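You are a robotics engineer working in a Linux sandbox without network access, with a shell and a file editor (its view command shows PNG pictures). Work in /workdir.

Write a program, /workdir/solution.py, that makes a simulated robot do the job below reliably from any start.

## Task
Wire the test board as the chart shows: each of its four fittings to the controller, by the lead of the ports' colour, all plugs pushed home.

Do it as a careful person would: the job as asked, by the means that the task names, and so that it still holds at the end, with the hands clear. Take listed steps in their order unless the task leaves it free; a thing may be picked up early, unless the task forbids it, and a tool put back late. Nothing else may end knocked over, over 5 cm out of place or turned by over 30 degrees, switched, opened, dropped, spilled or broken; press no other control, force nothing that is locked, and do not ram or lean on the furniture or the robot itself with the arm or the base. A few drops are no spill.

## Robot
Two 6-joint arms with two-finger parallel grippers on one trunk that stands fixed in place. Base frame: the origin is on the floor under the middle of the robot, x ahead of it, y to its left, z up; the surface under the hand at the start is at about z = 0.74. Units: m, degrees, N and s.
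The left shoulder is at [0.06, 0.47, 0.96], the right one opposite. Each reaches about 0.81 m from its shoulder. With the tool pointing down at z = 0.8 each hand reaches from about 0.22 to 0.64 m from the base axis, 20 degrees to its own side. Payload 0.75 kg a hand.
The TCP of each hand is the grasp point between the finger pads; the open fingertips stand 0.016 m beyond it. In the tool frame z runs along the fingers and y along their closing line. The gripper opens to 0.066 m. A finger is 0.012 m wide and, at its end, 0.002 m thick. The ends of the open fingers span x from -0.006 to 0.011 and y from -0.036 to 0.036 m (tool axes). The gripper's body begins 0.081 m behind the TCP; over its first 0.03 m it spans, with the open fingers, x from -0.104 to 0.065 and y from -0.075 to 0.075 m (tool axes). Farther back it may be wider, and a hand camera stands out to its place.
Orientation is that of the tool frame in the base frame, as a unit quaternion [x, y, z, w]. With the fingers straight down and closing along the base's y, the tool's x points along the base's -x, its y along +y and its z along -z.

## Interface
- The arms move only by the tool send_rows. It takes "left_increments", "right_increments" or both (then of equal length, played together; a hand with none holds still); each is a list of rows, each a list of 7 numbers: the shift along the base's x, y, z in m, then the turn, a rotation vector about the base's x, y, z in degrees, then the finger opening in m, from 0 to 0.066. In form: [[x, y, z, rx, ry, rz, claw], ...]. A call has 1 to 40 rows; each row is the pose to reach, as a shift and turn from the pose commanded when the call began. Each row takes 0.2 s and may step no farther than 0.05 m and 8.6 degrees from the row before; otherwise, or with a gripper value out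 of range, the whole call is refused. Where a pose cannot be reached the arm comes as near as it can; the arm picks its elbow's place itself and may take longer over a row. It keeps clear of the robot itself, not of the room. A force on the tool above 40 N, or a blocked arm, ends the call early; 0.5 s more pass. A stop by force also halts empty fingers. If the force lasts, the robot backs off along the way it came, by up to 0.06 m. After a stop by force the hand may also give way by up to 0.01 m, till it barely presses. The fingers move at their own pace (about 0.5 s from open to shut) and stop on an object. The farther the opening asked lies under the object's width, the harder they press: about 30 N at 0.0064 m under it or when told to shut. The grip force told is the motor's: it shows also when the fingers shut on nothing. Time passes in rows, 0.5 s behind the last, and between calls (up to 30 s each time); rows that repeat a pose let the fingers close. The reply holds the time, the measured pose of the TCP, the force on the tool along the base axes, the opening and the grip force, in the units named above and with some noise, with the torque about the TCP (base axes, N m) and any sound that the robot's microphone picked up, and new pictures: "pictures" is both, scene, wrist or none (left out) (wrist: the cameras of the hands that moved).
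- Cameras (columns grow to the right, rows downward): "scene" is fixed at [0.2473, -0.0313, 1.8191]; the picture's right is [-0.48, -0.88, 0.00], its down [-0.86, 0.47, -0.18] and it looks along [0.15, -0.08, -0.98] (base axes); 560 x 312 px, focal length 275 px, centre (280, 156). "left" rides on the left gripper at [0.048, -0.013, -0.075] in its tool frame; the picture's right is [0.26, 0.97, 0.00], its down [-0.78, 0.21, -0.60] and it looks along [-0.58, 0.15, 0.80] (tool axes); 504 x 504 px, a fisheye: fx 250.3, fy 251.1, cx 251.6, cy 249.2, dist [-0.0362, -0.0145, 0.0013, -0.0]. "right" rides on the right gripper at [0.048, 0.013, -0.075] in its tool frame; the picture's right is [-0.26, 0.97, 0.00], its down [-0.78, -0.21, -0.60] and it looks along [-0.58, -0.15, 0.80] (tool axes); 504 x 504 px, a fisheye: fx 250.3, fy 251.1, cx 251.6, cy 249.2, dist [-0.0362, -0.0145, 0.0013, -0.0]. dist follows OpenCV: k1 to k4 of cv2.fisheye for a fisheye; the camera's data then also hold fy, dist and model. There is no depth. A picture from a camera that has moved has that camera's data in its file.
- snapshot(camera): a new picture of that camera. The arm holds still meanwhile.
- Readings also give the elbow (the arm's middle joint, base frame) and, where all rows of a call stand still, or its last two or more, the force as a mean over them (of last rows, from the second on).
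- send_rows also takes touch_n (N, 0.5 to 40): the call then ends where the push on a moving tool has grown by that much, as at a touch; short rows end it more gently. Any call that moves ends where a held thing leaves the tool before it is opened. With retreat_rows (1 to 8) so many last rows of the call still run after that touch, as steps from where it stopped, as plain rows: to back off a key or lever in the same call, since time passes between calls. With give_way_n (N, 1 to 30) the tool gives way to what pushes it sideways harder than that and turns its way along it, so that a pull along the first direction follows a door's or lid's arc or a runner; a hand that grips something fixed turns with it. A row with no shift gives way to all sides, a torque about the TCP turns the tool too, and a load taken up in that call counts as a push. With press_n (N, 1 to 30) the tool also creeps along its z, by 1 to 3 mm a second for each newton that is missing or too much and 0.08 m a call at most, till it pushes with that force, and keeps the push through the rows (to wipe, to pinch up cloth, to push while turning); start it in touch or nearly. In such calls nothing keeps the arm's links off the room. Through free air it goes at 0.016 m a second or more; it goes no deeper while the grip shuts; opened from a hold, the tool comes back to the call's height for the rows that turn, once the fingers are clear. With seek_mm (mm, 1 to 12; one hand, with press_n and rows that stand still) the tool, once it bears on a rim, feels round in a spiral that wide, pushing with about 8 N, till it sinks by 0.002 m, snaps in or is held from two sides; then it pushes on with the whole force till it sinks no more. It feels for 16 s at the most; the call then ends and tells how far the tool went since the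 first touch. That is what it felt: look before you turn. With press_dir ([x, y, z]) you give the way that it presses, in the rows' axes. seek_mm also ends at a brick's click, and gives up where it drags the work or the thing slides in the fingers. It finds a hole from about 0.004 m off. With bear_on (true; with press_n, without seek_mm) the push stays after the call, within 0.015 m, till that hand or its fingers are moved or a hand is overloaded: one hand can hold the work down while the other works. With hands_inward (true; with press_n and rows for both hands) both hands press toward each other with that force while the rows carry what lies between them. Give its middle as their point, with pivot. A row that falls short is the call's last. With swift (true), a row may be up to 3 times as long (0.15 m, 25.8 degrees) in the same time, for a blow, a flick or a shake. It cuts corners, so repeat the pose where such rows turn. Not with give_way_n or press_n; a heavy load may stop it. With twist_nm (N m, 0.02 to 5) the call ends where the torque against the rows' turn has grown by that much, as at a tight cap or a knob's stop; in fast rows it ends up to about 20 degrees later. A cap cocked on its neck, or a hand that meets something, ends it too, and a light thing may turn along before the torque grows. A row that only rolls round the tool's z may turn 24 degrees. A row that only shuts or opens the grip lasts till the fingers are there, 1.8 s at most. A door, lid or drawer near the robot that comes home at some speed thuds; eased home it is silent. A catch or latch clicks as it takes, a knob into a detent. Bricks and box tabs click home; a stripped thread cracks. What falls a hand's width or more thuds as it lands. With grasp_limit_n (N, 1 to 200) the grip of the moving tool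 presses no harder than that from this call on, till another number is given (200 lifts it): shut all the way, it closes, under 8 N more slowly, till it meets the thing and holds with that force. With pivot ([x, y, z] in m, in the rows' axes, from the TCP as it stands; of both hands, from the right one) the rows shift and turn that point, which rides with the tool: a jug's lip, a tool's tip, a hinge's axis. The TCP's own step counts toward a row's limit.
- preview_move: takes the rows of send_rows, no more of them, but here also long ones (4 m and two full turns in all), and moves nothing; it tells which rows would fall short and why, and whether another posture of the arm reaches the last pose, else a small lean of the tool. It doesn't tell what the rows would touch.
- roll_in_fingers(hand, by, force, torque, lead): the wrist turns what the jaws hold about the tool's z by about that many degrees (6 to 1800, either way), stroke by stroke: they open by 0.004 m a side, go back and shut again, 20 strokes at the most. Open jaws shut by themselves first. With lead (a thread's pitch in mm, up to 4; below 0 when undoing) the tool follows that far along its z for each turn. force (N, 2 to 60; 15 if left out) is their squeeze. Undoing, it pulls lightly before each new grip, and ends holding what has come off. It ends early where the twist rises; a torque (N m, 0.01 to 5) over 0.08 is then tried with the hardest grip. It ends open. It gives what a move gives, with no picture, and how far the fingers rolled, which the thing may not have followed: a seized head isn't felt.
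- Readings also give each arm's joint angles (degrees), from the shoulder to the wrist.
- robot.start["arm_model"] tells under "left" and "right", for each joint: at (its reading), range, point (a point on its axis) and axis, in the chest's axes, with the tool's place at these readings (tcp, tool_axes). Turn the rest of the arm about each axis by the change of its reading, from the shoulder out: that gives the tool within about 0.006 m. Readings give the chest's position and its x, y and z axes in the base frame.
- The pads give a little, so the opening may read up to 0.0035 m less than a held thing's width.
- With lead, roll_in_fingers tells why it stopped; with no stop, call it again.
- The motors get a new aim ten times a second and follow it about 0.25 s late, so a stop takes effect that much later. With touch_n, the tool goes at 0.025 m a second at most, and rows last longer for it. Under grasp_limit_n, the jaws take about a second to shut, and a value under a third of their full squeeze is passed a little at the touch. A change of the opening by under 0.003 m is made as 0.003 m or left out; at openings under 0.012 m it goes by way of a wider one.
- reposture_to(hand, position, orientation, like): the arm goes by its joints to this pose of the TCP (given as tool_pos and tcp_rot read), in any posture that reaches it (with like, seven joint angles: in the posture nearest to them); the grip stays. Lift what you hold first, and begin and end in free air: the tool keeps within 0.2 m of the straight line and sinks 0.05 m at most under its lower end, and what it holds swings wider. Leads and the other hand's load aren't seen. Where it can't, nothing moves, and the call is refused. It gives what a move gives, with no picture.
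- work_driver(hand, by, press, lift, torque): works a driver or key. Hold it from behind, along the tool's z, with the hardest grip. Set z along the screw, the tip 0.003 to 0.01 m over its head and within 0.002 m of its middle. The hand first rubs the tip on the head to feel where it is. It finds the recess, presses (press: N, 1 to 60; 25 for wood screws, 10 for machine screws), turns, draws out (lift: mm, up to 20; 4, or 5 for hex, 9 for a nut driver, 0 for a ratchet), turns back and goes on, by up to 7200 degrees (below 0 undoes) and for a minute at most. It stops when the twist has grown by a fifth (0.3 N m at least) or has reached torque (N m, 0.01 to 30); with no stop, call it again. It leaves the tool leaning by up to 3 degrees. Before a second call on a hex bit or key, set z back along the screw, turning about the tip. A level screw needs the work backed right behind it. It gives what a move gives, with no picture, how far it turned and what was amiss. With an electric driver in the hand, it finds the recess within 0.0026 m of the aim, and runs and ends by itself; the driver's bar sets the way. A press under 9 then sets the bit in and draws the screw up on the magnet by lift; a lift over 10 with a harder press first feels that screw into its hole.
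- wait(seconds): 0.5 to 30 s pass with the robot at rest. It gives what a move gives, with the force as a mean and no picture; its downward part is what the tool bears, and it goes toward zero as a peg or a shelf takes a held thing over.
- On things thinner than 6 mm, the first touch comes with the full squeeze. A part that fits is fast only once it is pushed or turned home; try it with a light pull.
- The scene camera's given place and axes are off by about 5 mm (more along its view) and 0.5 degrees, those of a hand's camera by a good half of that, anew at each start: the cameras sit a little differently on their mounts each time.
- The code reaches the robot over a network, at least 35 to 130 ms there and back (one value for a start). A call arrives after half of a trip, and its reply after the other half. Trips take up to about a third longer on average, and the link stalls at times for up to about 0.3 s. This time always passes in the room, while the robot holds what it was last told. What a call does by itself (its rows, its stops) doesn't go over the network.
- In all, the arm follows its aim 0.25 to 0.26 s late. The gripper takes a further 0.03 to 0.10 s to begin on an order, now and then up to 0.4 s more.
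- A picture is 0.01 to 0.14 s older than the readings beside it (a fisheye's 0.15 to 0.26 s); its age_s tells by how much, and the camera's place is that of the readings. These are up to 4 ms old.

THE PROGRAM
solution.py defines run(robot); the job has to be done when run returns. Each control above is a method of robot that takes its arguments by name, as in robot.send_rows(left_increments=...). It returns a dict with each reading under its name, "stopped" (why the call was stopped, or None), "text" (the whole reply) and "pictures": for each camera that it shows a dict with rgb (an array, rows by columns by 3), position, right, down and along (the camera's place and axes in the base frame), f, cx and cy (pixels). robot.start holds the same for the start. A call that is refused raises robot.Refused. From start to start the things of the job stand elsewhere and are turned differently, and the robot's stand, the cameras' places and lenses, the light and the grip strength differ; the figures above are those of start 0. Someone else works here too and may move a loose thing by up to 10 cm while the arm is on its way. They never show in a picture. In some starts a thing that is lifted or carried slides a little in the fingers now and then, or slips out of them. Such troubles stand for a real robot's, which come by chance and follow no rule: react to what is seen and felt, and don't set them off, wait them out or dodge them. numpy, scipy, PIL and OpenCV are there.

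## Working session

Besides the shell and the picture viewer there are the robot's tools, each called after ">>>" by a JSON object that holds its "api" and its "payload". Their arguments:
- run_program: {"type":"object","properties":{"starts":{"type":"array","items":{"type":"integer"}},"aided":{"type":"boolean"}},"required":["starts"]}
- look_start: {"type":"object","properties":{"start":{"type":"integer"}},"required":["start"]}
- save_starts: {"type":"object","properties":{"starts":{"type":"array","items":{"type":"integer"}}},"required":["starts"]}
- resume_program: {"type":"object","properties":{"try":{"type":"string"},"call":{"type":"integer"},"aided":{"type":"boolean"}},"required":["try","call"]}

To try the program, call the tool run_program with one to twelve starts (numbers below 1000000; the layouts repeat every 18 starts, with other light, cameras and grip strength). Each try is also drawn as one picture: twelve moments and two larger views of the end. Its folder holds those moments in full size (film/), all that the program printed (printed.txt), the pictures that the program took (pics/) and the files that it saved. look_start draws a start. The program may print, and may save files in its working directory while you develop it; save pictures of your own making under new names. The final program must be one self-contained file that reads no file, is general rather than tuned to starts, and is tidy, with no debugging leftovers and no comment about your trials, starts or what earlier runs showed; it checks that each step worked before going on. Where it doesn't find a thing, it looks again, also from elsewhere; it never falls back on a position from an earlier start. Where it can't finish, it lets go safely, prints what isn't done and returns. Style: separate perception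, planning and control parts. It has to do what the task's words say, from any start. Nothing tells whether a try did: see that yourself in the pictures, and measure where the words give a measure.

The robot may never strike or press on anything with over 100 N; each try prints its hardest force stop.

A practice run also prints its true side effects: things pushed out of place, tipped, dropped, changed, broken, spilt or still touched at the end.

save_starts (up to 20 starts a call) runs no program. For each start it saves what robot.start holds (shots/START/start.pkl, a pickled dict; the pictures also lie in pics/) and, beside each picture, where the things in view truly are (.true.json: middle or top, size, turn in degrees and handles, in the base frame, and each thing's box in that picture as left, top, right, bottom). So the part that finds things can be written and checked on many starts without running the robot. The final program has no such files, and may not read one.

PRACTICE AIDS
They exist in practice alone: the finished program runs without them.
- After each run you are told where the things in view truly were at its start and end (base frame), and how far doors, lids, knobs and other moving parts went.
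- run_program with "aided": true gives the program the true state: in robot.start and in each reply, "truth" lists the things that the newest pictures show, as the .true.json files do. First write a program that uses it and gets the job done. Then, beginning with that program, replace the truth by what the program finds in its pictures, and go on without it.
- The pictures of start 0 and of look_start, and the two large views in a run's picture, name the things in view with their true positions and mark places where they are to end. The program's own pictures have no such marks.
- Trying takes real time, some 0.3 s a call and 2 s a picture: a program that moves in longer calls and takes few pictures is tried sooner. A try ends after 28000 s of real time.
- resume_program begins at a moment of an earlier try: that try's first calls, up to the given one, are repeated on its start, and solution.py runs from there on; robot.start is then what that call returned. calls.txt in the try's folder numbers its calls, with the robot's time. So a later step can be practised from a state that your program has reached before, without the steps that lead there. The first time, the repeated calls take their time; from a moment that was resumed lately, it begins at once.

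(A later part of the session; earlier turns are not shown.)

>>> {"api": "run_program", "payload": {"starts": [315,316,317,318,319,320,321,322,323]}}

```text
start 315: the program ran to its end; ended at 497 s after 364 calls; force stops 0; side effects: none; picture: runs/044_start315/film.png
truly, at the start (base frame, m): red lead middle [0.311, 0.018, 0.743]; red plug middle [0.42, 0.065, 0.747], turned -81.0 degrees; red plug middle [0.43, 0.006, 0.747], turned -81.0 degrees; yellow lead middle [0.349, 0.213, 0.743]; yellow plug middle [0.465, 0.236, 0.747], turned -93.0 degrees; yellow plug middle [0.462, 0.176, 0.747], turned -93.0 degrees; blue lead middle [0.326, -0.279, 0.743]; blue plug middle [0.425, -0.344, 0.747], turned -109.0 degrees; blue plug middle [0.445, -0.287, 0.747], turned -109.0 degrees; green lead middle [0.338, -0.097, 0.743]; green plug middle [0.447, -0.143, 0.747], turned -98.0 degrees; green plug middle [0.455, -0.083, 0.747], turned -98.0 degrees
truly, at the end (base frame, m): red lead middle [0.391, 0.122, 0.763]; red plug middle [0.479, 0.26, 0.778], turned -90.0 degrees; red plug middle [0.479, -0.015, 0.779], turned -90.0 degrees; yellow lead middle [0.368, 0.094, 0.758]; yellow plug middle [0.479, 0.15, 0.778], turned -90.0 degrees; yellow plug middle [0.479, 0.035, 0.778], turned -90.0 degrees; blue lead middle [0.368, -0.173, 0.759]; blue plug middle [0.479, -0.23, 0.779], turned -90.0 degrees; blue plug middle [0.479, -0.115, 0.779], turned -90.0 degrees; green lead middle [0.392, -0.201, 0.765]; green plug middle [0.479, -0.34, 0.779], turned -90.0 degrees; green plug middle [0.479, -0.065, 0.779], turned -90.0 degrees; brown box lid flap middle [0.375, 0.533, 0.741], turned to 0.0 degrees (shut 90.0, open 0.0); brown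 box lid middle [0.375, 0.635, 0.741], turned to 0.0 degrees (shut 90.0, open 0.0); brown box left lid wing middle [0.486, 0.631, 0.741], turned to 0.0 degrees (shut 90.0, open 0.0); brown box back wall middle [0.375, 0.741, 0.741], turned to -0.0 degrees (shut 90.0, open 0.0)
truly, parts that move: brown box lid flap turns from 90 (shut) to 0 (open) degrees: 0 at the start, 0 to 0 on the way, 0 at the end; brown box lid turns from 90 (shut) to 0 (open) degrees: 0 at the start, 0 to 0 on the way, 0 at the end; brown box right lid wing turns from 90 (shut) to 0 (open) degrees: 0 at the start, 0 to 0 on the way, 0 at the end; brown box left lid wing turns from 90 (shut) to 0 (open) degrees: 0 at the start, 0 to 0 on the way, 0 at the end; brown box back wall turns from 90 (shut) to 0 (open) degrees: -0 at the start, -0 to -0 on the way, -0 at the end

start 316: the program ran to its end; ended at 653 s after 462 calls; force stops 0; side effects: none; picture: runs/044_start316/film.png
truly, at the start (base frame, m): red lead middle [0.342, -0.026, 0.745]; red plug middle [0.42, 0.069, 0.747], turned -53.0 degrees; red plug middle [0.449, 0.016, 0.747], turned -52.0 degrees; yellow lead middle [0.283, 0.259, 0.743]; yellow plug middle [0.399, 0.284, 0.747], turned -93.0 degrees; yellow plug middle [0.397, 0.224, 0.747], turned -93.0 degrees; blue lead middle [0.325, -0.139, 0.743]; blue plug middle [0.414, -0.217, 0.747], turned -118.0 degrees; blue plug middle [0.442, -0.164, 0.747], turned -118.0 degrees; green lead middle [0.311, -0.049, 0.744]; green plug middle [0.424, -0.086, 0.747], turned -96.0 degrees; green plug middle [0.427, -0.028, 0.747], turned -92.0 degrees
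truly, at the end (base frame, m): red lead middle [0.391, 0.173, 0.764]; red plug middle [0.479, 0.31, 0.779], turned -90.0 degrees; red plug middle [0.479, 0.035, 0.778], turned -90.0 degrees; yellow lead middle [0.368, 0.143, 0.759]; yellow plug middle [0.479, 0.2, 0.779], turned -90.0 degrees; yellow plug middle [0.479, 0.085, 0.779], turned -90.0 degrees; blue lead middle [0.368, -0.118, 0.757]; blue plug middle [0.479, -0.18, 0.778], turned -90.0 degrees; blue plug middle [0.479, -0.065, 0.779], turned -90.0 degrees; green lead middle [0.392, -0.151, 0.766]; green plug middle [0.479, -0.29, 0.779], turned -90.0 degrees; green plug middle [0.479, -0.015, 0.779], turned -90.0 degrees; brown box lid flap middle [0.375, 0.583, 0.741], turned to 0.0 degrees (shut 90.0, open 0.0); brown box lid middle [0.375, 0.684, 0.741], turned to 0.0 degrees (shut 90.0, open 0.0); brown box left lid wing middle [0.486, 0.681, 0.741], turned to 0.0 degrees (shut 90.0, open 0.0)
truly, parts that move: brown box lid flap turns from 90 (shut) to 0 (open) degrees: 0 at the start, 0 to 0 on the way, 0 at the end; brown box lid turns from 90 (shut) to 0 (open) degrees: 0 at the start, 0 to 0 on the way, 0 at the end; brown box right lid wing turns from 90 (shut) to 0 (open) degrees: 0 at the start, 0 to 0 on the way, 0 at the end; brown box left lid wing turns from 90 (shut) to 0 (open) degrees: 0 at the start, 0 to 0 on the way, 0 at the end; brown box back wall turns from 90 (shut) to 0 (open) degrees: -0 at the start, -0 to -0 on the way, -0 at the end

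start 317: the program ran to its end; ended at 513 s after 361 calls; force stops 0; side effects: none; picture: runs/044_start317/film.png
truly, at the start (base frame, m): red lead middle [0.306, 0.139, 0.743]; red plug middle [0.425, 0.148, 0.747], turned -101.0 degrees; red plug middle [0.414, 0.089, 0.747], turned -101.0 degrees; yellow lead middle [0.266, 0.265, 0.743]; yellow plug middle [0.383, 0.246, 0.747], turned -114.0 degrees; yellow plug middle [0.359, 0.191, 0.747], turned -114.0 degrees; blue lead middle [0.348, -0.212, 0.743]; blue plug middle [0.464, -0.242, 0.747], turned -90.0 degrees; blue plug middle [0.463, -0.182, 0.747], turned -90.0 degrees; green lead middle [0.334, -0.125, 0.743]; green plug middle [0.45, -0.099, 0.747], turned -63.0 degrees; green plug middle [0.422, -0.046, 0.747], turned -63.0 degrees
truly, at the end (base frame, m): red lead middle [0.391, 0.173, 0.763]; red plug middle [0.479, 0.31, 0.778], turned -90.0 degrees; red plug middle [0.479, 0.035, 0.778], turned -90.0 degrees; yellow lead middle [0.368, 0.143, 0.759]; yellow plug middle [0.479, 0.2, 0.779], turned -90.0 degrees; yellow plug middle [0.479, 0.085, 0.779], turned -90.0 degrees; blue lead middle [0.368, -0.124, 0.758]; blue plug middle [0.479, -0.18, 0.778], turned -90.0 degrees; blue plug middle [0.479, -0.065, 0.778], turned -90.0 degrees; green lead middle [0.392, -0.151, 0.764]; green plug middle [0.479, -0.29, 0.778], turned -90.0 degrees; green plug middle [0.479, -0.015, 0.779], turned -90.0 degrees; brown box lid flap middle [0.375, 0.583, 0.741], turned to 0.0 degrees (shut 90.0, open 0.0); brown box lid middle [0.375, 0.684, 0.741], turned to 0.0 degrees (shut 90.0, open 0.0); brown box left lid wing middle [0.486, 0.681, 0.741], turned to 0.0 degrees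 (shut 90.0, open 0.0)
truly, parts that move: brown box lid flap turns from 90 (shut) to 0 (open) degrees: 0 at the start, 0 to 0 on the way, 0 at the end; brown box lid turns from 90 (shut) to 0 (open) degrees: 0 at the start, 0 to 0 on the way, 0 at the end; brown box right lid wing turns from 90 (shut) to 0 (open) degrees: 0 at the start, 0 to 0 on the way, 0 at the end; brown box left lid wing turns from 90 (shut) to 0 (open) degrees: 0 at the start, 0 to 0 on the way, 0 at the end

start 318: the program ran to its end; ended at 516 s after 376 calls; force stops 0; side effects: none; picture: runs/044_start318/film.png
truly, at the start (base frame, m): red lead middle [0.269, -0.033, 0.743]; red plug middle [0.352, 0.051, 0.747], turned -59.0 degrees; red plug middle [0.383, 0.0, 0.747], turned -59.0 degrees; yellow lead middle [0.282, 0.26, 0.743]; yellow plug middle [0.393, 0.219, 0.747], turned -125.0 degrees; yellow plug middle [0.359, 0.169, 0.747], turned -125.0 degrees; blue lead middle [0.337, -0.303, 0.743]; blue plug middle [0.453, -0.276, 0.747], turned -63.0 degrees; blue plug middle [0.426, -0.223, 0.747], turned -63.0 degrees; green lead middle [0.323, -0.109, 0.743]; green plug middle [0.435, -0.148, 0.747], turned -95.0 degrees; green plug middle [0.439, -0.088, 0.747], turned -95.0 degrees
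truly, at the end (base frame, m): red lead middle [0.391, 0.122, 0.765]; red plug middle [0.479, 0.26, 0.779], turned -90.0 degrees; red plug middle [0.479, -0.015, 0.779], turned -89.0 degrees; yellow lead middle [0.368, 0.093, 0.76]; yellow plug middle [0.479, 0.15, 0.779], turned -90.0 degrees; yellow plug middle [0.479, 0.035, 0.779], turned -90.0 degrees; blue lead middle [0.368, -0.173, 0.759]; blue plug middle [0.479, -0.23, 0.779], turned -90.0 degrees; blue plug middle [0.479, -0.115, 0.779], turned -90.0 degrees; green lead middle [0.392, -0.202, 0.764]; green plug middle [0.479, -0.34, 0.779], turned -90.0 degrees; green plug middle [0.479, -0.065, 0.778], turned -90.0 degrees; brown box lid flap middle [0.375, 0.533, 0.741], turned to 0.0 degrees (shut 90.0, open 0.0); brown box lid middle [0.375, 0.635, 0.741], turned to 0.0 degrees (shut 90.0, open 0.0); brown box left lid wing middle [0.486, 0.631, 0.741], turned to 0.0 degrees (shut 90.0, open 0.0); brown box back wall middle [0.375, 0.741, 0.741], turned to -0.0 degrees (shut 90.0, open 0.0)
truly, parts that move: brown box lid flap turns from 90 (shut) to 0 (open) degrees: 0 at the start, 0 to 0 on the way, 0 at the end; brown box lid turns from 90 (shut) to 0 (open) degrees: 0 at the start, 0 to 0 on the way, 0 at the end; brown box right lid wing turns from 90 (shut) to 0 (open) degrees: 0 at the start, 0 to 0 on the way, 0 at the end; brown box left lid wing turns from 90 (shut) to 0 (open) degrees: 0 at the start, 0 to 0 on the way, 0 at the end; brown box back wall turns from 90 (shut) to 0 (open) degrees: -0 at the start, -0 to -0 on the way, -0 at the end

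start 319: the program ran to its end; ended at 588 s after 403 calls; force stops 0; side effects: none; picture: runs/044_start319/film.png
truly, at the start (base frame, m): red lead middle [0.266, 0.092, 0.743]; red plug middle [0.384, 0.083, 0.747], turned -109.0 degrees; red plug middle [0.364, 0.026, 0.747], turned -109.0 degrees; yellow lead middle [0.258, 0.279, 0.743]; yellow plug middle [0.371, 0.242, 0.747], turned -123.0 degrees; yellow plug middle [0.338, 0.192, 0.747], turned -123.0 degrees; blue lead middle [0.345, -0.31, 0.743]; blue plug middle [0.462, -0.325, 0.747], turned -83.0 degrees; blue plug middle [0.455, -0.266, 0.747], turned -83.0 degrees; green lead middle [0.322, -0.004, 0.743]; green plug middle [0.425, -0.058, 0.747], turned -107.0 degrees; green plug middle [0.443, 0.0, 0.747], turned -107.0 degrees
truly, at the end (base frame, m): red lead middle [0.391, 0.172, 0.762]; red plug middle [0.479, 0.31, 0.778], turned -90.0 degrees; red plug middle [0.479, 0.035, 0.779], turned -91.0 degrees; yellow lead middle [0.368, 0.144, 0.758]; yellow plug middle [0.479, 0.2, 0.778], turned -90.0 degrees; yellow plug middle [0.479, 0.085, 0.778], turned -90.0 degrees; blue lead middle [0.368, -0.123, 0.759]; blue plug middle [0.479, -0.18, 0.779], turned -90.0 degrees; blue plug middle [0.479, -0.065, 0.779], turned -90.0 degrees; green lead middle [0.392, -0.154, 0.764]; green plug middle [0.479, -0.29, 0.778], turned -90.0 degrees; green plug middle [0.479, -0.015, 0.779], turned -89.0 degrees; brown box lid flap middle [0.375, 0.583, 0.741], turned to 0.0 degrees (shut 90.0, open 0.0); brown box lid middle [0.375, 0.684, 0.741], turned to 0.0 degrees (shut 90.0, open 0.0); brown box left lid wing middle [0.486, 0.681, 0.741], turned to 0.0 degrees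 (shut 90.0, open 0.0)
truly, parts that move: brown box lid flap turns from 90 (shut) to 0 (open) degrees: 0 at the start, 0 to 0 on the way, 0 at the end; brown box lid turns from 90 (shut) to 0 (open) degrees: 0 at the start, 0 to 0 on the way, 0 at the end; brown box right lid wing turns from 90 (shut) to 0 (open) degrees: 0 at the start, 0 to 0 on the way, 0 at the end; brown box left lid wing turns from 90 (shut) to 0 (open) degrees: 0 at the start, 0 to 0 on the way, 0 at the end; brown box back wall turns from 90 (shut) to 0 (open) degrees: -0 at the start, -0 to -0 on the way, -0 at the end

start 320: the program ran to its end; ended at 543 s after 382 calls; force stops 0; side effects: none; picture: runs/044_start320/film.png
truly, at the start (base frame, m): red lead middle [0.317, 0.062, 0.743]; red plug middle [0.436, 0.054, 0.747], turned -109.0 degrees; red plug middle [0.417, -0.003, 0.747], turned -109.0 degrees; yellow lead middle [0.331, 0.159, 0.743]; yellow plug middle [0.446, 0.189, 0.747], turned -90.0 degrees; yellow plug middle [0.446, 0.129, 0.747], turned -90.0 degrees; blue lead middle [0.345, -0.238, 0.743]; blue plug middle [0.463, -0.249, 0.747], turned -81.0 degrees; blue plug middle [0.453, -0.19, 0.747], turned -81.0 degrees; green lead middle [0.344, -0.138, 0.743]; green plug middle [0.461, -0.154, 0.747], turned -83.0 degrees; green plug middle [0.454, -0.094, 0.747], turned -83.0 degrees; wiring chart middle [0.756, -0.035, 0.873], turned -82.0 degrees
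truly, at the end (base frame, m): red lead middle [0.391, 0.173, 0.765]; red plug middle [0.479, 0.31, 0.779], turned -89.0 degrees; red plug middle [0.479, 0.035, 0.779], turned -90.0 degrees; yellow lead middle [0.368, 0.145, 0.758]; yellow plug middle [0.479, 0.2, 0.779], turned -90.0 degrees; yellow plug middle [0.479, 0.085, 0.778], turned -90.0 degrees; blue lead middle [0.368, -0.123, 0.759]; blue plug middle [0.479, -0.18, 0.778], turned -90.0 degrees; blue plug middle [0.479, -0.065, 0.779], turned -90.0 degrees; green lead middle [0.392, -0.151, 0.764]; green plug middle [0.479, -0.29, 0.779], turned -90.0 degrees; green plug middle [0.479, -0.015, 0.779], turned -90.0 degrees; brown box lid flap middle [0.375, 0.583, 0.741], turned to 0.0 degrees (shut 90.0, open 0.0); brown box right lid wing middle [0.264, 0.681, 0.741], turned to 0.0 degrees (shut 90.0, open 0.0); brown box lid middle [0.375, 0.684, 0.741], turned to 0.0 degrees (shut 90.0, open 0.0); brown box left lid wing middle [0.486, 0.681, 0.741], turned to 0.0 degrees (shut 90.0, open 0.0)
truly, parts that move: brown box lid flap turns from 90 (shut) to 0 (open) degrees: 0 at the start, 0 to 0 on the way, 0 at the end; brown box lid turns from 90 (shut) to 0 (open) degrees: 0 at the start, 0 to 0 on the way, 0 at the end; brown box right lid wing turns from 90 (shut) to 0 (open) degrees: 0 at the start, 0 to 0 on the way, 0 at the end; brown box left lid wing turns from 90 (shut) to 0 (open) degrees: 0 at the start, 0 to 0 on the way, 0 at the end

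start 321: the program ran to its end; ended at 854 s after 546 calls; force stops 0; side effects: none; picture: runs/044_start321/film.png
truly, at the start (base frame, m): red lead middle [0.372, 0.054, 0.743]; red plug middle [0.456, 0.138, 0.747], turned -65.0 degrees; red plug middle [0.485, 0.084, 0.747], turned -55.0 degrees; yellow lead middle [0.261, 0.185, 0.743]; yellow plug middle [0.356, 0.256, 0.747], turned -68.0 degrees; yellow plug middle [0.379, 0.201, 0.747], turned -68.0 degrees; blue lead middle [0.347, -0.057, 0.744]; blue plug middle [0.424, -0.149, 0.747], turned -123.0 degrees; blue plug middle [0.458, -0.098, 0.747], turned -125.0 degrees; green lead middle [0.294, 0.032, 0.745]; green plug middle [0.409, -0.02, 0.747], turned -99.0 degrees; green plug middle [0.404, 0.06, 0.747], turned -102.0 degrees
truly, at the end (base frame, m): red lead middle [0.45, 0.224, 0.768]; red plug middle [0.529, 0.36, 0.779], turned -93.0 degrees; red plug middle [0.529, 0.085, 0.779], turned 180.0 degrees; yellow lead middle [0.418, 0.193, 0.759]; yellow plug middle [0.529, 0.25, 0.779], turned -90.0 degrees; yellow plug middle [0.529, 0.135, 0.779], turned -90.0 degrees; blue lead middle [0.418, -0.072, 0.758]; blue plug middle [0.529, -0.13, 0.778], turned -90.0 degrees; blue plug middle [0.529, -0.015, 0.778], turned -90.0 degrees; green lead middle [0.442, -0.101, 0.768]; green plug middle [0.529, -0.24, 0.779], turned 70.0 degrees; green plug middle [0.529, 0.035, 0.78], turned -90.0 degrees; brown box lid flap middle [0.425, 0.633, 0.741], turned to 0.0 degrees (shut 90.0, open 0.0); brown box lid middle [0.425, 0.734, 0.741], turned to 0.0 degrees (shut 90.0, open 0.0)
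truly, parts that move: brown box lid flap turns from 90 (shut) to 0 (open) degrees: 0 at the start, 0 to 0 on the way, 0 at the end; brown box right lid wing turns from 90 (shut) to 0 (open) degrees: 0 at the start, 0 to 0 on the way, 0 at the end; brown box lid turns from 90 (shut) to 0 (open) degrees: 0 at the start, 0 to 0 on the way, 0 at the end; brown box left lid wing turns from 90 (shut) to 0 (open) degrees: 0 at the start, 0 to 0 on the way, 0 at the end

start 322: the program ran to its end; ended at 659 s after 437 calls; force stops 0; side effects: none; picture: runs/044_start322/film.png
truly, at the start (base frame, m): red lead middle [0.336, 0.248, 0.744]; red plug middle [0.451, 0.228, 0.747], turned -112.0 degrees; red plug middle [0.429, 0.172, 0.747], turned -116.0 degrees; yellow lead middle [0.315, 0.339, 0.744]; yellow plug middle [0.4, 0.423, 0.747], turned -58.0 degrees; yellow plug middle [0.428, 0.371, 0.747], turned -62.0 degrees; blue lead middle [0.329, -0.098, 0.743]; blue plug middle [0.409, -0.186, 0.747], turned -123.0 degrees; blue plug middle [0.442, -0.136, 0.747], turned -123.0 degrees; green lead middle [0.33, 0.036, 0.743]; green plug middle [0.448, 0.031, 0.747], turned -78.0 degrees; green plug middle [0.436, 0.09, 0.747], turned -78.0 degrees; wiring chart middle [0.722, 0.183, 0.873], turned -87.0 degrees; brown box lid flap middle [0.375, 0.683, 0.741], turned to 0.0 degrees (shut 90.0, open 0.0)
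truly, at the end (base frame, m): red lead middle [0.391, 0.273, 0.766]; red plug middle [0.479, 0.41, 0.779], turned -89.0 degrees; red plug middle [0.479, 0.135, 0.779], turned -90.0 degrees; yellow lead middle [0.368, 0.244, 0.759]; yellow plug middle [0.479, 0.3, 0.779], turned -90.0 degrees; yellow plug middle [0.479, 0.185, 0.779], turned -90.0 degrees; blue lead middle [0.368, -0.023, 0.76]; blue plug middle [0.479, -0.08, 0.78], turned -90.0 degrees; blue plug middle [0.479, 0.035, 0.779], turned -90.0 degrees; green lead middle [0.392, -0.051, 0.764]; green plug middle [0.479, -0.19, 0.778], turned -90.0 degrees; green plug middle [0.479, 0.085, 0.779], turned -89.0 degrees; brown box lid flap middle [0.375, 0.683, 0.741], turned to 0.0 degrees (shut 90.0, open 0.0); brown box lid middle [0.375, 0.785, 0.741], turned to 0.0 degrees (shut 90.0, open 0.0)
truly, parts that move: brown box lid flap turns from 90 (shut) to 0 (open) degrees: 0 at the start, 0 to 0 on the way, 0 at the end; brown box right lid wing turns from 90 (shut) to 0 (open) degrees: 0 at the start, 0 to 0 on the way, 0 at the end; brown box lid turns from 90 (shut) to 0 (open) degrees: 0 at the start, 0 to 0 on the way, 0 at the end; brown box left lid wing turns from 90 (shut) to 0 (open) degrees: 0 at the start, 0 to 0 on the way, 0 at the end

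start 323: the program ran to its end; ended at 603 s after 411 calls; force stops 0; side effects: none; picture: runs/044_start323/film.png
truly, at the start (base frame, m): red lead middle [0.344, 0.115, 0.743]; red plug middle [0.46, 0.139, 0.747], turned -93.0 degrees; red plug middle [0.457, 0.079, 0.747], turned -93.0 degrees; yellow lead middle [0.362, 0.28, 0.743]; yellow plug middle [0.481, 0.275, 0.747], turned -107.0 degrees; yellow plug middle [0.464, 0.218, 0.747], turned -107.0 degrees; blue lead middle [0.324, -0.141, 0.743]; blue plug middle [0.412, -0.221, 0.747], turned -118.0 degrees; blue plug middle [0.44, -0.168, 0.747], turned -118.0 degrees; green lead middle [0.373, -0.007, 0.743]; green plug middle [0.479, -0.06, 0.747], turned -102.0 degrees; green plug middle [0.492, -0.001, 0.747], turned -102.0 degrees
truly, at the end (base frame, m): red lead middle [0.441, 0.223, 0.766]; red plug middle [0.529, 0.36, 0.779], turned -89.0 degrees; red plug middle [0.529, 0.085, 0.779], turned -90.0 degrees; yellow lead middle [0.418, 0.192, 0.758]; yellow plug middle [0.529, 0.25, 0.779], turned -90.0 degrees; yellow plug middle [0.529, 0.135, 0.779], turned -90.0 degrees; blue lead middle [0.418, -0.073, 0.76]; blue plug middle [0.529, -0.13, 0.779], turned -90.0 degrees; blue plug middle [0.529, -0.015, 0.779], turned -90.0 degrees; green lead middle [0.442, -0.101, 0.766]; green plug middle [0.529, -0.24, 0.78], turned -90.0 degrees; green plug middle [0.529, 0.035, 0.779], turned -89.0 degrees; brown box lid flap middle [0.425, 0.633, 0.741], turned to 0.0 degrees (shut 90.0, open 0.0); brown box lid middle [0.425, 0.734, 0.741], turned to 0.0 degrees (shut 90.0, open 0.0)
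truly, parts that move: brown box lid flap turns from 90 (shut) to 0 (open) degrees: 0 at the start, 0 to 0 on the way, 0 at the end; brown box right lid wing turns from 90 (shut) to 0 (open) degrees: 0 at the start, 0 to 0 on the way, 0 at the end; brown box lid turns from 90 (shut) to 0 (open) degrees: 0 at the start, 0 to 0 on the way, 0 at the end; brown box left lid wing turns from 90 (shut) to 0 (open) degrees: 0 at the start, 0 to 0 on the way, 0 at the end
```

```bash
cd /workdir && md5sum solution.py tmp/release_044.py && wc -l solution.py && ls && ls -d */044* 2>/dev/null | head -20
```

```text
565d370f2444d5d75feea25fbd39d00e  solution.py
565d370f2444d5d75feea25fbd39d00e  tmp/release_044.py
1815 solution.py
build.sh
dev
pics
release.py
runs
shots
solution.py
src
start0
tmp
runs/044_start315
runs/044_start316
runs/044_start317
runs/044_start318
runs/044_start319
runs/044_start320
runs/044_start321
runs/044_start322
runs/044_start323
```

>>> {"api": "run_program", "payload": {"starts": [324,325,326,327,328,329,330,331,332]}}

```text
start 324: the program ran to its end; ended at 481 s after 349 calls; force stops 0; side effects: none; picture: runs/045_start324/film.png
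truly, at the start (base frame, m): red lead middle [0.363, 0.045, 0.743]; red plug middle [0.473, 0.09, 0.747], turned -82.0 degrees; red plug middle [0.481, 0.03, 0.747], turned -82.0 degrees; yellow lead middle [0.379, 0.177, 0.743]; yellow plug middle [0.497, 0.188, 0.747], turned -99.0 degrees; yellow plug middle [0.488, 0.128, 0.747], turned -99.0 degrees; blue lead middle [0.349, -0.213, 0.743]; blue plug middle [0.451, -0.273, 0.747], turned -106.0 degrees; blue plug middle [0.468, -0.216, 0.747], turned -106.0 degrees; green lead middle [0.324, -0.087, 0.743]; green plug middle [0.417, -0.161, 0.747], turned -114.0 degrees; green plug middle [0.441, -0.107, 0.747], turned -114.0 degrees
truly, at the end (base frame, m): red lead middle [0.442, 0.122, 0.764]; red plug middle [0.529, 0.26, 0.779], turned -90.0 degrees; red plug middle [0.529, -0.015, 0.779], turned -90.0 degrees; yellow lead middle [0.417, 0.093, 0.758]; yellow plug middle [0.529, 0.15, 0.778], turned -90.0 degrees; yellow plug middle [0.529, 0.035, 0.778], turned -90.0 degrees; blue lead middle [0.418, -0.173, 0.76]; blue plug middle [0.529, -0.23, 0.779], turned -90.0 degrees; blue plug middle [0.529, -0.115, 0.78], turned -90.0 degrees; green lead middle [0.442, -0.202, 0.765]; green plug middle [0.529, -0.34, 0.778], turned -90.0 degrees; green plug middle [0.529, -0.065, 0.779], turned -89.0 degrees; brown box lid flap middle [0.425, 0.533, 0.741], turned to 0.0 degrees (shut 90.0, open 0.0); brown box right lid wing middle [0.314, 0.631, 0.741], turned to 0.0 degrees (shut 90.0, open 0.0); brown box lid middle [0.425, 0.634, 0.741], turned to 0.0 degrees (shut 90.0, open 0.0); brown box left lid wing middle [0.536, 0.631, 0.741], turned to 0.0 degrees (shut 90.0, open 0.0)
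truly, parts that move: brown box lid flap turns from 90 (shut) to 0 (open) degrees: 0 at the start, 0 to 0 on the way, 0 at the end; brown box right lid wing turns from 90 (shut) to 0 (open) degrees: 0 at the start, 0 to 0 on the way, 0 at the end; brown box lid turns from 90 (shut) to 0 (open) degrees: 0 at the start, 0 to 0 on the way, 0 at the end; brown box left lid wing turns from 90 (shut) to 0 (open) degrees: 0 at the start, 0 to 0 on the way, 0 at the end

start 325: the program ran to its end; ended at 526 s after 378 calls; force stops 0; side effects: none; picture: runs/045_start325/film.png
truly, at the start (base frame, m): red lead middle [0.36, 0.094, 0.743]; red plug middle [0.472, 0.132, 0.747], turned -86.0 degrees; red plug middle [0.476, 0.072, 0.747], turned -86.0 degrees; yellow lead middle [0.352, 0.202, 0.743]; yellow plug middle [0.442, 0.279, 0.747], turned -64.0 degrees; yellow plug middle [0.468, 0.225, 0.747], turned -64.0 degrees; blue lead middle [0.387, -0.114, 0.743]; blue plug middle [0.496, -0.16, 0.747], turned -98.0 degrees; blue plug middle [0.505, -0.101, 0.747], turned -98.0 degrees; green lead middle [0.297, -0.018, 0.743]; green plug middle [0.416, -0.019, 0.747], turned -76.0 degrees; green plug middle [0.402, 0.039, 0.747], turned -76.0 degrees
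truly, at the end (base frame, m): red lead middle [0.441, 0.222, 0.764]; red plug middle [0.529, 0.36, 0.778], turned -90.0 degrees; red plug middle [0.529, 0.085, 0.778], turned -90.0 degrees; yellow lead middle [0.418, 0.193, 0.759]; yellow plug middle [0.529, 0.25, 0.779], turned -90.0 degrees; yellow plug middle [0.529, 0.135, 0.779], turned -90.0 degrees; blue lead middle [0.418, -0.072, 0.758]; blue plug middle [0.529, -0.13, 0.779], turned -90.0 degrees; blue plug middle [0.529, -0.015, 0.779], turned -90.0 degrees; green lead middle [0.442, -0.101, 0.766]; green plug middle [0.529, -0.24, 0.779], turned -90.0 degrees; green plug middle [0.529, 0.035, 0.779], turned -90.0 degrees; brown box lid flap middle [0.425, 0.633, 0.741], turned to 0.0 degrees (shut 90.0, open 0.0); brown box right lid wing middle [0.314, 0.731, 0.741], turned to 0.0 degrees (shut 90.0, open 0.0); brown box lid middle [0.425, 0.735, 0.741], turned to 0.0 degrees (shut 90.0, open 0.0)
truly, parts that move: brown box lid flap turns from 90 (shut) to 0 (open) degrees: 0 at the start, 0 to 0 on the way, 0 at the end; brown box right lid wing turns from 90 (shut) to 0 (open) degrees: 0 at the start, 0 to 0 on the way, 0 at the end; brown box lid turns from 90 (shut) to 0 (open) degrees: 0 at the start, 0 to 0 on the way, 0 at the end; brown box left lid wing turns from 90 (shut) to 0 (open) degrees: 0 at the start, 0 to 0 on the way, 0 at the end

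start 326: the program ran to its end; ended at 654 s after 461 calls; force stops 1, the hardest at 40 N; side effects: none; picture: runs/045_start326/film.png
truly, at the start (base frame, m): red lead middle [0.334, 0.115, 0.743]; red plug middle [0.449, 0.086, 0.747], turned -119.0 degrees; red plug middle [0.421, 0.033, 0.747], turned -119.0 degrees; yellow lead middle [0.389, 0.281, 0.743]; yellow plug middle [0.502, 0.243, 0.747], turned -123.0 degrees; yellow plug middle [0.469, 0.193, 0.747], turned -123.0 degrees; blue lead middle [0.395, -0.283, 0.743]; blue plug middle [0.511, -0.307, 0.747], turned -87.0 degrees; blue plug middle [0.508, -0.248, 0.747], turned -87.0 degrees; green lead middle [0.381, -0.07, 0.743]; green plug middle [0.499, -0.086, 0.747], turned -83.0 degrees; green plug middle [0.492, -0.027, 0.747], turned -83.0 degrees
truly, at the end (base frame, m): red lead middle [0.441, 0.122, 0.764]; red plug middle [0.529, 0.26, 0.779], turned -90.0 degrees; red plug middle [0.529, -0.015, 0.778], turned -90.0 degrees; yellow lead middle [0.418, 0.093, 0.759]; yellow plug middle [0.529, 0.15, 0.778], turned -90.0 degrees; yellow plug middle [0.529, 0.035, 0.779], turned -90.0 degrees; blue lead middle [0.43, -0.175, 0.758]; blue plug middle [0.529, -0.115, 0.779], turned -90.0 degrees; blue plug middle [0.529, -0.23, 0.779], turned -91.0 degrees; green lead middle [0.443, -0.201, 0.763]; green plug middle [0.529, -0.34, 0.779], turned -90.0 degrees; green plug middle [0.529, -0.065, 0.778], turned -90.0 degrees; brown box lid flap middle [0.425, 0.533, 0.741], turned to 0.0 degrees (shut 90.0, open 0.0); brown box right lid wing middle [0.314, 0.631, 0.741], turned to 0.0 degrees (shut 90.0, open 0.0); brown box lid middle [0.425, 0.634, 0.741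], turned to 0.0 degrees (shut 90.0, open 0.0); brown box left lid wing middle [0.536, 0.631, 0.741], turned to 0.0 degrees (shut 90.0, open 0.0)
truly, parts that move: brown box lid flap turns from 90 (shut) to 0 (open) degrees: 0 at the start, 0 to 0 on the way, 0 at the end; brown box right lid wing turns from 90 (shut) to 0 (open) degrees: 0 at the start, 0 to 0 on the way, 0 at the end; brown box lid turns from 90 (shut) to 0 (open) degrees: 0 at the start, 0 to 0 on the way, 0 at the end; brown box left lid wing turns from 90 (shut) to 0 (open) degrees: 0 at the start, 0 to 0 on the way, 0 at the end; brown box right back ear turns from 90 (shut) to 0 (open) degrees: 0 at the start, 0 to 0 on the way, 0 at the end

start 327: the program ran to its end; ended at 882 s after 607 calls; force stops 0; side effects: none; picture: runs/045_start327/film.png
truly, at the start (base frame, m): red lead middle [0.324, 0.167, 0.743]; red plug middle [0.442, 0.167, 0.747], turned -105.0 degrees; red plug middle [0.427, 0.109, 0.747], turned -105.0 degrees; yellow lead middle [0.323, 0.35, 0.743]; yellow plug middle [0.442, 0.358, 0.747], turned -101.0 degrees; yellow plug middle [0.43, 0.299, 0.747], turned -101.0 degrees; blue lead middle [0.302, -0.155, 0.743]; blue plug middle [0.41, -0.205, 0.747], turned -100.0 degrees; blue plug middle [0.421, -0.146, 0.747], turned -100.0 degrees; green lead middle [0.34, -0.064, 0.743]; green plug middle [0.457, -0.048, 0.747], turned -68.0 degrees; green plug middle [0.434, 0.007, 0.747], turned -68.0 degrees; brown box lid flap middle [0.375, 0.683, 0.741], turned to 0.0 degrees (shut 90.0, open 0.0)
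truly, at the end (base frame, m): red lead middle [0.391, 0.271, 0.764]; red plug middle [0.479, 0.41, 0.779], turned -90.0 degrees; red plug middle [0.479, 0.135, 0.778], turned -91.0 degrees; yellow lead middle [0.369, 0.243, 0.757]; yellow plug middle [0.479, 0.3, 0.779], turned -90.0 degrees; yellow plug middle [0.479, 0.185, 0.778], turned -90.0 degrees; blue lead middle [0.368, -0.023, 0.759]; blue plug middle [0.479, -0.08, 0.779], turned -90.0 degrees; blue plug middle [0.479, 0.035, 0.778], turned -90.0 degrees; green lead middle [0.392, -0.051, 0.764]; green plug middle [0.479, -0.19, 0.779], turned -91.0 degrees; green plug middle [0.479, 0.085, 0.779], turned -90.0 degrees; brown box lid flap middle [0.375, 0.683, 0.741], turned to 0.0 degrees (shut 90.0, open 0.0); brown box right lid wing middle [0.264, 0.781, 0.741], turned to 0.0 degrees (shut 90.0, open 0.0); brown box lid middle [0.375, 0.784, 0.741], turned to 0.0 degrees (shut 90.0, open 0.0)
truly, parts that move: brown box lid flap turns from 90 (shut) to 0 (open) degrees: 0 at the start, 0 to 0 on the way, 0 at the end; brown box right lid wing turns from 90 (shut) to 0 (open) degrees: 0 at the start, 0 to 0 on the way, 0 at the end; brown box lid turns from 90 (shut) to 0 (open) degrees: 0 at the start, 0 to 0 on the way, 0 at the end; brown box left lid wing turns from 90 (shut) to 0 (open) degrees: 0 at the start, 0 to 0 on the way, 0 at the end

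start 328: the program ran to its end; ended at 559 s after 386 calls; force stops 0; side effects: none; picture: runs/045_start328/film.png
truly, at the start (base frame, m): red lead middle [0.344, 0.084, 0.743]; red plug middle [0.433, 0.161, 0.747], turned -64.0 degrees; red plug middle [0.46, 0.107, 0.747], turned -64.0 degrees; yellow lead middle [0.283, 0.256, 0.743]; yellow plug middle [0.401, 0.273, 0.747], turned -96.0 degrees; yellow plug middle [0.394, 0.213, 0.747], turned -96.0 degrees; blue lead middle [0.319, -0.255, 0.743]; blue plug middle [0.431, -0.215, 0.747], turned -56.0 degrees; blue plug middle [0.397, -0.165, 0.747], turned -56.0 degrees; green lead middle [0.343, -0.062, 0.743]; green plug middle [0.454, -0.021, 0.747], turned -55.0 degrees; green plug middle [0.419, 0.028, 0.747], turned -55.0 degrees
truly, at the end (base frame, m): red lead middle [0.391, 0.172, 0.764]; red plug middle [0.479, 0.31, 0.779], turned -90.0 degrees; red plug middle [0.479, 0.035, 0.779], turned -90.0 degrees; yellow lead middle [0.368, 0.143, 0.759]; yellow plug middle [0.479, 0.2, 0.779], turned -90.0 degrees; yellow plug middle [0.479, 0.085, 0.779], turned -90.0 degrees; blue lead middle [0.368, -0.122, 0.758]; blue plug middle [0.479, -0.18, 0.778], turned -90.0 degrees; blue plug middle [0.479, -0.065, 0.779], turned -90.0 degrees; green lead middle [0.391, -0.152, 0.767]; green plug middle [0.479, -0.29, 0.779], turned -91.0 degrees; green plug middle [0.479, -0.015, 0.779], turned -90.0 degrees; brown box lid flap middle [0.375, 0.583, 0.741], turned to 0.0 degrees (shut 90.0, open 0.0); brown box right lid wing middle [0.264, 0.681, 0.741], turned to 0.0 degrees (shut 90.0, open 0.0); brown box lid middle [0.375, 0.684, 0.741], turned to 0.0 degrees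 (shut 90.0, open 0.0); brown box left lid wing middle [0.486, 0.681, 0.741], turned to 0.0 degrees (shut 90.0, open 0.0)
truly, parts that move: brown box lid flap turns from 90 (shut) to 0 (open) degrees: 0 at the start, 0 to 0 on the way, 0 at the end; brown box lid turns from 90 (shut) to 0 (open) degrees: 0 at the start, 0 to 0 on the way, 0 at the end; brown box right lid wing turns from 90 (shut) to 0 (open) degrees: 0 at the start, 0 to 0 on the way, 0 at the end; brown box left lid wing turns from 90 (shut) to 0 (open) degrees: 0 at the start, 0 to 0 on the way, 0 at the end

start 329: the program ran to its end; ended at 492 s after 352 calls; force stops 0; side effects: none; picture: runs/045_start329/film.png
truly, at the start (base frame, m): red lead middle [0.321, -0.08, 0.743]; red plug middle [0.433, -0.04, 0.747], turned -85.0 degrees; red plug middle [0.438, -0.1, 0.747], turned -85.0 degrees; yellow lead middle [0.337, 0.141, 0.743]; yellow plug middle [0.452, 0.111, 0.747], turned -119.0 degrees; yellow plug middle [0.423, 0.059, 0.747], turned -119.0 degrees; blue lead middle [0.332, -0.313, 0.743]; blue plug middle [0.439, -0.364, 0.747], turned -101.0 degrees; blue plug middle [0.45, -0.305, 0.747], turned -101.0 degrees; green lead middle [0.322, -0.228, 0.743]; green plug middle [0.44, -0.236, 0.747], turned -79.0 degrees; green plug middle [0.429, -0.178, 0.747], turned -79.0 degrees
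truly, at the end (base frame, m): red lead middle [0.391, 0.073, 0.765]; red plug middle [0.479, 0.21, 0.778], turned -90.0 degrees; red plug middle [0.479, -0.065, 0.779], turned -90.0 degrees; yellow lead middle [0.368, 0.043, 0.757]; yellow plug middle [0.479, 0.1, 0.778], turned -90.0 degrees; yellow plug middle [0.479, -0.015, 0.778], turned -90.0 degrees; blue lead middle [0.368, -0.224, 0.759]; blue plug middle [0.479, -0.28, 0.779], turned -90.0 degrees; blue plug middle [0.479, -0.165, 0.778], turned -90.0 degrees; green lead middle [0.392, -0.251, 0.765]; green plug middle [0.479, -0.39, 0.779], turned -90.0 degrees; green plug middle [0.479, -0.115, 0.779], turned -90.0 degrees; brown box lid flap middle [0.375, 0.483, 0.741], turned to 0.0 degrees (shut 90.0, open 0.0); brown box right lid wing middle [0.264, 0.581, 0.741], turned to 0.0 degrees (shut 90.0, open 0.0); brown box lid middle [0.375, 0.585, 0.741], turned to 0.0 degrees (shut 90.0, open 0.0); brown box left lid wing middle [0.486, 0.581, 0.741], turned to 0.0 degrees (shut 90.0, open 0.0)
truly, parts that move: brown box lid flap turns from 90 (shut) to 0 (open) degrees: 0 at the start, 0 to 0 on the way, 0 at the end; brown box lid turns from 90 (shut) to 0 (open) degrees: 0 at the start, 0 to 0 on the way, 0 at the end; brown box right lid wing turns from 90 (shut) to 0 (open) degrees: 0 at the start, 0 to 0 on the way, 0 at the end; brown box left lid wing turns from 90 (shut) to 0 (open) degrees: 0 at the start, 0 to 0 on the way, 0 at the end

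start 330: the program ran to its end; ended at 603 s after 399 calls; force stops 0; side effects: none; picture: runs/045_start330/film.png
truly, at the start (base frame, m): red lead middle [0.351, -0.05, 0.743]; red plug middle [0.45, 0.015, 0.747], turned -72.0 degrees; red plug middle [0.469, -0.042, 0.747], turned -72.0 degrees; yellow lead middle [0.32, 0.228, 0.743]; yellow plug middle [0.434, 0.261, 0.747], turned -89.0 degrees; yellow plug middle [0.436, 0.201, 0.747], turned -89.0 degrees; blue lead middle [0.273, -0.25, 0.743]; blue plug middle [0.391, -0.267, 0.747], turned -84.0 degrees; blue plug middle [0.385, -0.208, 0.747], turned -84.0 degrees; green lead middle [0.288, -0.103, 0.744]; green plug middle [0.406, -0.101, 0.747], turned -74.0 degrees; green plug middle [0.39, -0.043, 0.747], turned -75.0 degrees
truly, at the end (base frame, m): red lead middle [0.443, 0.124, 0.761]; red plug middle [0.529, 0.26, 0.779], turned -90.0 degrees; red plug middle [0.529, -0.015, 0.779], turned -90.0 degrees; yellow lead middle [0.479, 0.023, 0.775]; yellow plug middle [0.529, 0.149, 0.779], turned -87.0 degrees; yellow plug middle [0.529, 0.034, 0.779], turned -86.0 degrees; blue lead middle [0.418, -0.173, 0.759]; blue plug middle [0.529, -0.23, 0.779], turned -90.0 degrees; blue plug middle [0.529, -0.115, 0.779], turned -90.0 degrees; green lead middle [0.443, -0.201, 0.763]; green plug middle [0.529, -0.34, 0.778], turned -90.0 degrees; green plug middle [0.529, -0.065, 0.779], turned -90.0 degrees; brown box lid flap middle [0.425, 0.533, 0.741], turned to 0.0 degrees (shut 90.0, open 0.0); brown box right lid wing middle [0.314, 0.631, 0.741], turned to 0.0 degrees (shut 90.0, open 0.0); brown box lid middle [0.425, 0.634, 0.741], turned to 0.0 degrees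 (shut 90.0, open 0.0); brown box left lid wing middle [0.536, 0.631, 0.741], turned to 0.0 degrees (shut 90.0, open 0.0)
truly, parts that move: brown box lid flap turns from 90 (shut) to 0 (open) degrees: 0 at the start, 0 to 0 on the way, 0 at the end; brown box right lid wing turns from 90 (shut) to 0 (open) degrees: 0 at the start, 0 to 0 on the way, 0 at the end; brown box lid turns from 90 (shut) to 0 (open) degrees: 0 at the start, 0 to 0 on the way, 0 at the end; brown box left lid wing turns from 90 (shut) to 0 (open) degrees: 0 at the start, 0 to 0 on the way, 0 at the end; brown box right back ear turns from 90 (shut) to 0 (open) degrees: 0 at the start, 0 to 0 on the way, 0 at the end

start 331: the program ran to its end; ended at 546 s after 395 calls; force stops 0; side effects: none; picture: runs/045_start331/film.png
truly, at the start (base frame, m): red lead middle [0.289, 0.185, 0.743]; red plug middle [0.406, 0.204, 0.747], turned -95.0 degrees; red plug middle [0.4, 0.144, 0.747], turned -95.0 degrees; yellow lead middle [0.32, 0.422, 0.743]; yellow plug middle [0.438, 0.41, 0.747], turned -111.0 degrees; yellow plug middle [0.417, 0.354, 0.747], turned -111.0 degrees; blue lead middle [0.302, -0.129, 0.743]; blue plug middle [0.399, -0.198, 0.747], turned -111.0 degrees; blue plug middle [0.421, -0.142, 0.747], turned -111.0 degrees; green lead middle [0.302, 0.028, 0.743]; green plug middle [0.409, -0.023, 0.747], turned -101.0 degrees; green plug middle [0.421, 0.036, 0.747], turned -101.0 degrees; wiring chart middle [0.72, 0.17, 0.873], turned -94.0 degrees; brown box lid flap middle [0.375, 0.683, 0.741], turned to 0.0 degrees (shut 90.0, open 0.0)
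truly, at the end (base frame, m): red lead middle [0.391, 0.273, 0.764]; red plug middle [0.479, 0.41, 0.778], turned -90.0 degrees; red plug middle [0.479, 0.135, 0.778], turned -90.0 degrees; yellow lead middle [0.368, 0.243, 0.759]; yellow plug middle [0.479, 0.3, 0.779], turned -90.0 degrees; yellow plug middle [0.479, 0.185, 0.779], turned -90.0 degrees; blue lead middle [0.368, -0.023, 0.759]; blue plug middle [0.479, -0.08, 0.779], turned -90.0 degrees; blue plug middle [0.479, 0.035, 0.778], turned -90.0 degrees; green lead middle [0.392, -0.051, 0.765]; green plug middle [0.479, -0.19, 0.78], turned -90.0 degrees; green plug middle [0.479, 0.085, 0.778], turned -90.0 degrees; brown box lid flap middle [0.375, 0.683, 0.741], turned to 0.0 degrees (shut 90.0, open 0.0); brown box lid middle [0.375, 0.785, 0.741], turned to 0.0 degrees (shut 90.0, open 0.0)
truly, parts that move: brown box lid flap turns from 90 (shut) to 0 (open) degrees: 0 at the start, 0 to 0 on the way, 0 at the end; brown box lid turns from 90 (shut) to 0 (open) degrees: 0 at the start, 0 to 0 on the way, 0 at the end; brown box left lid wing turns from 90 (shut) to 0 (open) degrees: 0 at the start, 0 to 0 on the way, 0 at the end

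start 332: the program ran to its end; ended at 1598 s after 1104 calls; force stops 7, the hardest at 40 N; side effects: none; picture: runs/045_start332/film.png
truly, at the start (base frame, m): red lead middle [0.292, -0.03, 0.744]; red plug middle [0.366, 0.063, 0.747], turned -55.0 degrees; red plug middle [0.402, 0.014, 0.747], turned -54.0 degrees; yellow lead middle [0.342, 0.233, 0.743]; yellow plug middle [0.413, 0.329, 0.747], turned -51.0 degrees; yellow plug middle [0.45, 0.282, 0.747], turned -51.0 degrees; blue lead middle [0.296, -0.182, 0.743]; blue plug middle [0.412, -0.208, 0.747], turned -88.0 degrees; blue plug middle [0.41, -0.148, 0.747], turned -88.0 degrees; green lead middle [0.275, -0.058, 0.746]; green plug middle [0.381, -0.105, 0.747], turned -98.0 degrees; green plug middle [0.395, -0.049, 0.747], turned -95.0 degrees; wiring chart middle [0.74, -0.113, 0.873], turned -92.0 degrees
truly, at the end (base frame, m): red lead middle [0.391, 0.171, 0.765]; red plug middle [0.479, 0.309, 0.779], turned -89.0 degrees; red plug middle [0.479, 0.035, 0.78], turned -90.0 degrees; yellow lead middle [0.366, 0.143, 0.758]; yellow plug middle [0.476, 0.2, 0.779], turned -90.0 degrees; yellow plug middle [0.479, 0.085, 0.779], turned -91.0 degrees; blue lead middle [0.368, -0.122, 0.757]; blue plug middle [0.479, -0.18, 0.778], turned -90.0 degrees; blue plug middle [0.479, -0.065, 0.779], turned -90.0 degrees; green lead middle [0.392, -0.151, 0.765]; green plug middle [0.479, -0.29, 0.779], turned -90.0 degrees; green plug middle [0.479, -0.015, 0.779], turned -90.0 degrees; brown box lid flap middle [0.375, 0.583, 0.741], turned to 0.0 degrees (shut 90.0, open 0.0); brown box right lid wing middle [0.264, 0.681, 0.741], turned to 0.0 degrees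 (shut 90.0, open 0.0); brown box lid middle [0.375, 0.684, 0.741], turned to 0.0 degrees (shut 90.0, open 0.0); brown box left lid wing middle [0.486, 0.681, 0.741], turned to 0.0 degrees (shut 90.0, open 0.0)
truly, parts that move: brown box lid flap turns from 90 (shut) to 0 (open) degrees: 0 at the start, 0 to 0 on the way, 0 at the end; brown box lid turns from 90 (shut) to 0 (open) degrees: 0 at the start, 0 to 0 on the way, 0 at the end; brown box right lid wing turns from 90 (shut) to 0 (open) degrees: 0 at the start, 0 to 0 on the way, 0 at the end; brown box left lid wing turns from 90 (shut) to 0 (open) degrees: 0 at the start, 0 to 0 on the way, 0 at the end; brown box right back ear turns from 90 (shut) to 0 (open) degrees: 0 at the start, 0 to 0 on the way, 0 at the end; brown box back wall turns from 90 (shut) to 0 (open) degrees: -0 at the start, -0 to -0 on the way, -0 at the end
Not done: the yellow lead is plugged in at 1 of its 2 ends.
The last setback: the fingers shut to 0.0000 m, which is not the yellow lead.
```

```bash
cd /workdir && for d in runs/044_start* runs/045_start*; do echo "$d: $(wc -c < $d/printed.txt) bytes; $(wc -l < $d/calls.txt) calls"; done; cat runs/045_start332/printed.txt; ls runs/045_start332; ls dev; ls src; wc -l src/*
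```

```text
runs/044_start315: 0 bytes; 364 calls
runs/044_start316: 0 bytes; 462 calls
runs/044_start317: 0 bytes; 361 calls
runs/044_start318: 0 bytes; 376 calls
runs/044_start319: 0 bytes; 403 calls
runs/044_start320: 0 bytes; 382 calls
runs/044_start321: 0 bytes; 546 calls
runs/044_start322: 0 bytes; 437 calls
runs/044_start323: 0 bytes; 411 calls
runs/045_start324: 0 bytes; 349 calls
runs/045_start325: 0 bytes; 378 calls
runs/045_start326: 0 bytes; 461 calls
runs/045_start327: 0 bytes; 607 calls
runs/045_start328: 0 bytes; 386 calls
runs/045_start329: 0 bytes; 352 calls
runs/045_start330: 0 bytes; 399 calls
runs/045_start331: 0 bytes; 395 calls
runs/045_start332: 138 bytes; 1104 calls
Not done: the yellow lead is plugged in at 1 of its 2 ends.
The last setback: the fingers shut to 0.0000 m, which is not the yellow lead.
calls.txt
film
film.png
pics
printed.txt
solution.py
base0.py
base1.py
base2.py
c.py
d1.py
d2.py
e1.py
e2.py
f1.py
fresh.py
h1.py
h2.py
h3.py
h4.py
h5.py
h6.py
h7.py
inject.py
kin0.py
l1.py
lib.py
m.py
m1.py
mkresume.py
mm.py
mont.py
ov.py
p.py
p1.py
p2.py
p3.py
q.py
q1.py
r1.py
r2.py
r3.py
r4.py
r5.py
r6.py
r7.py
s.py
t1.py
t2.py
t3.py
t4.py
t5.py
t6.py
t7.py
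t8.py
u1.py
u2.py
u3.py
u4.py
u5.py
u6.py
u7.py
u8.py
v1.py
v2.py
v3.py
v4.py
vis0.py
w1.py
w2.py
w3.py
w4.py
w5.py
w6.py
x_push.py
x_stiff.py
a_head.py
a_kin.py
b_see.py
c_cal.py
d_plan.py
e_arm.py
f_job.py
z_dev.py
  120 src/a_head.py
   36 src/a_kin.py
  453 src/b_see.py
  140 src/c_cal.py
  424 src/d_plan.py
  131 src/e_arm.py
  536 src/f_job.py
   42 src/z_dev.py
 1882 total
```

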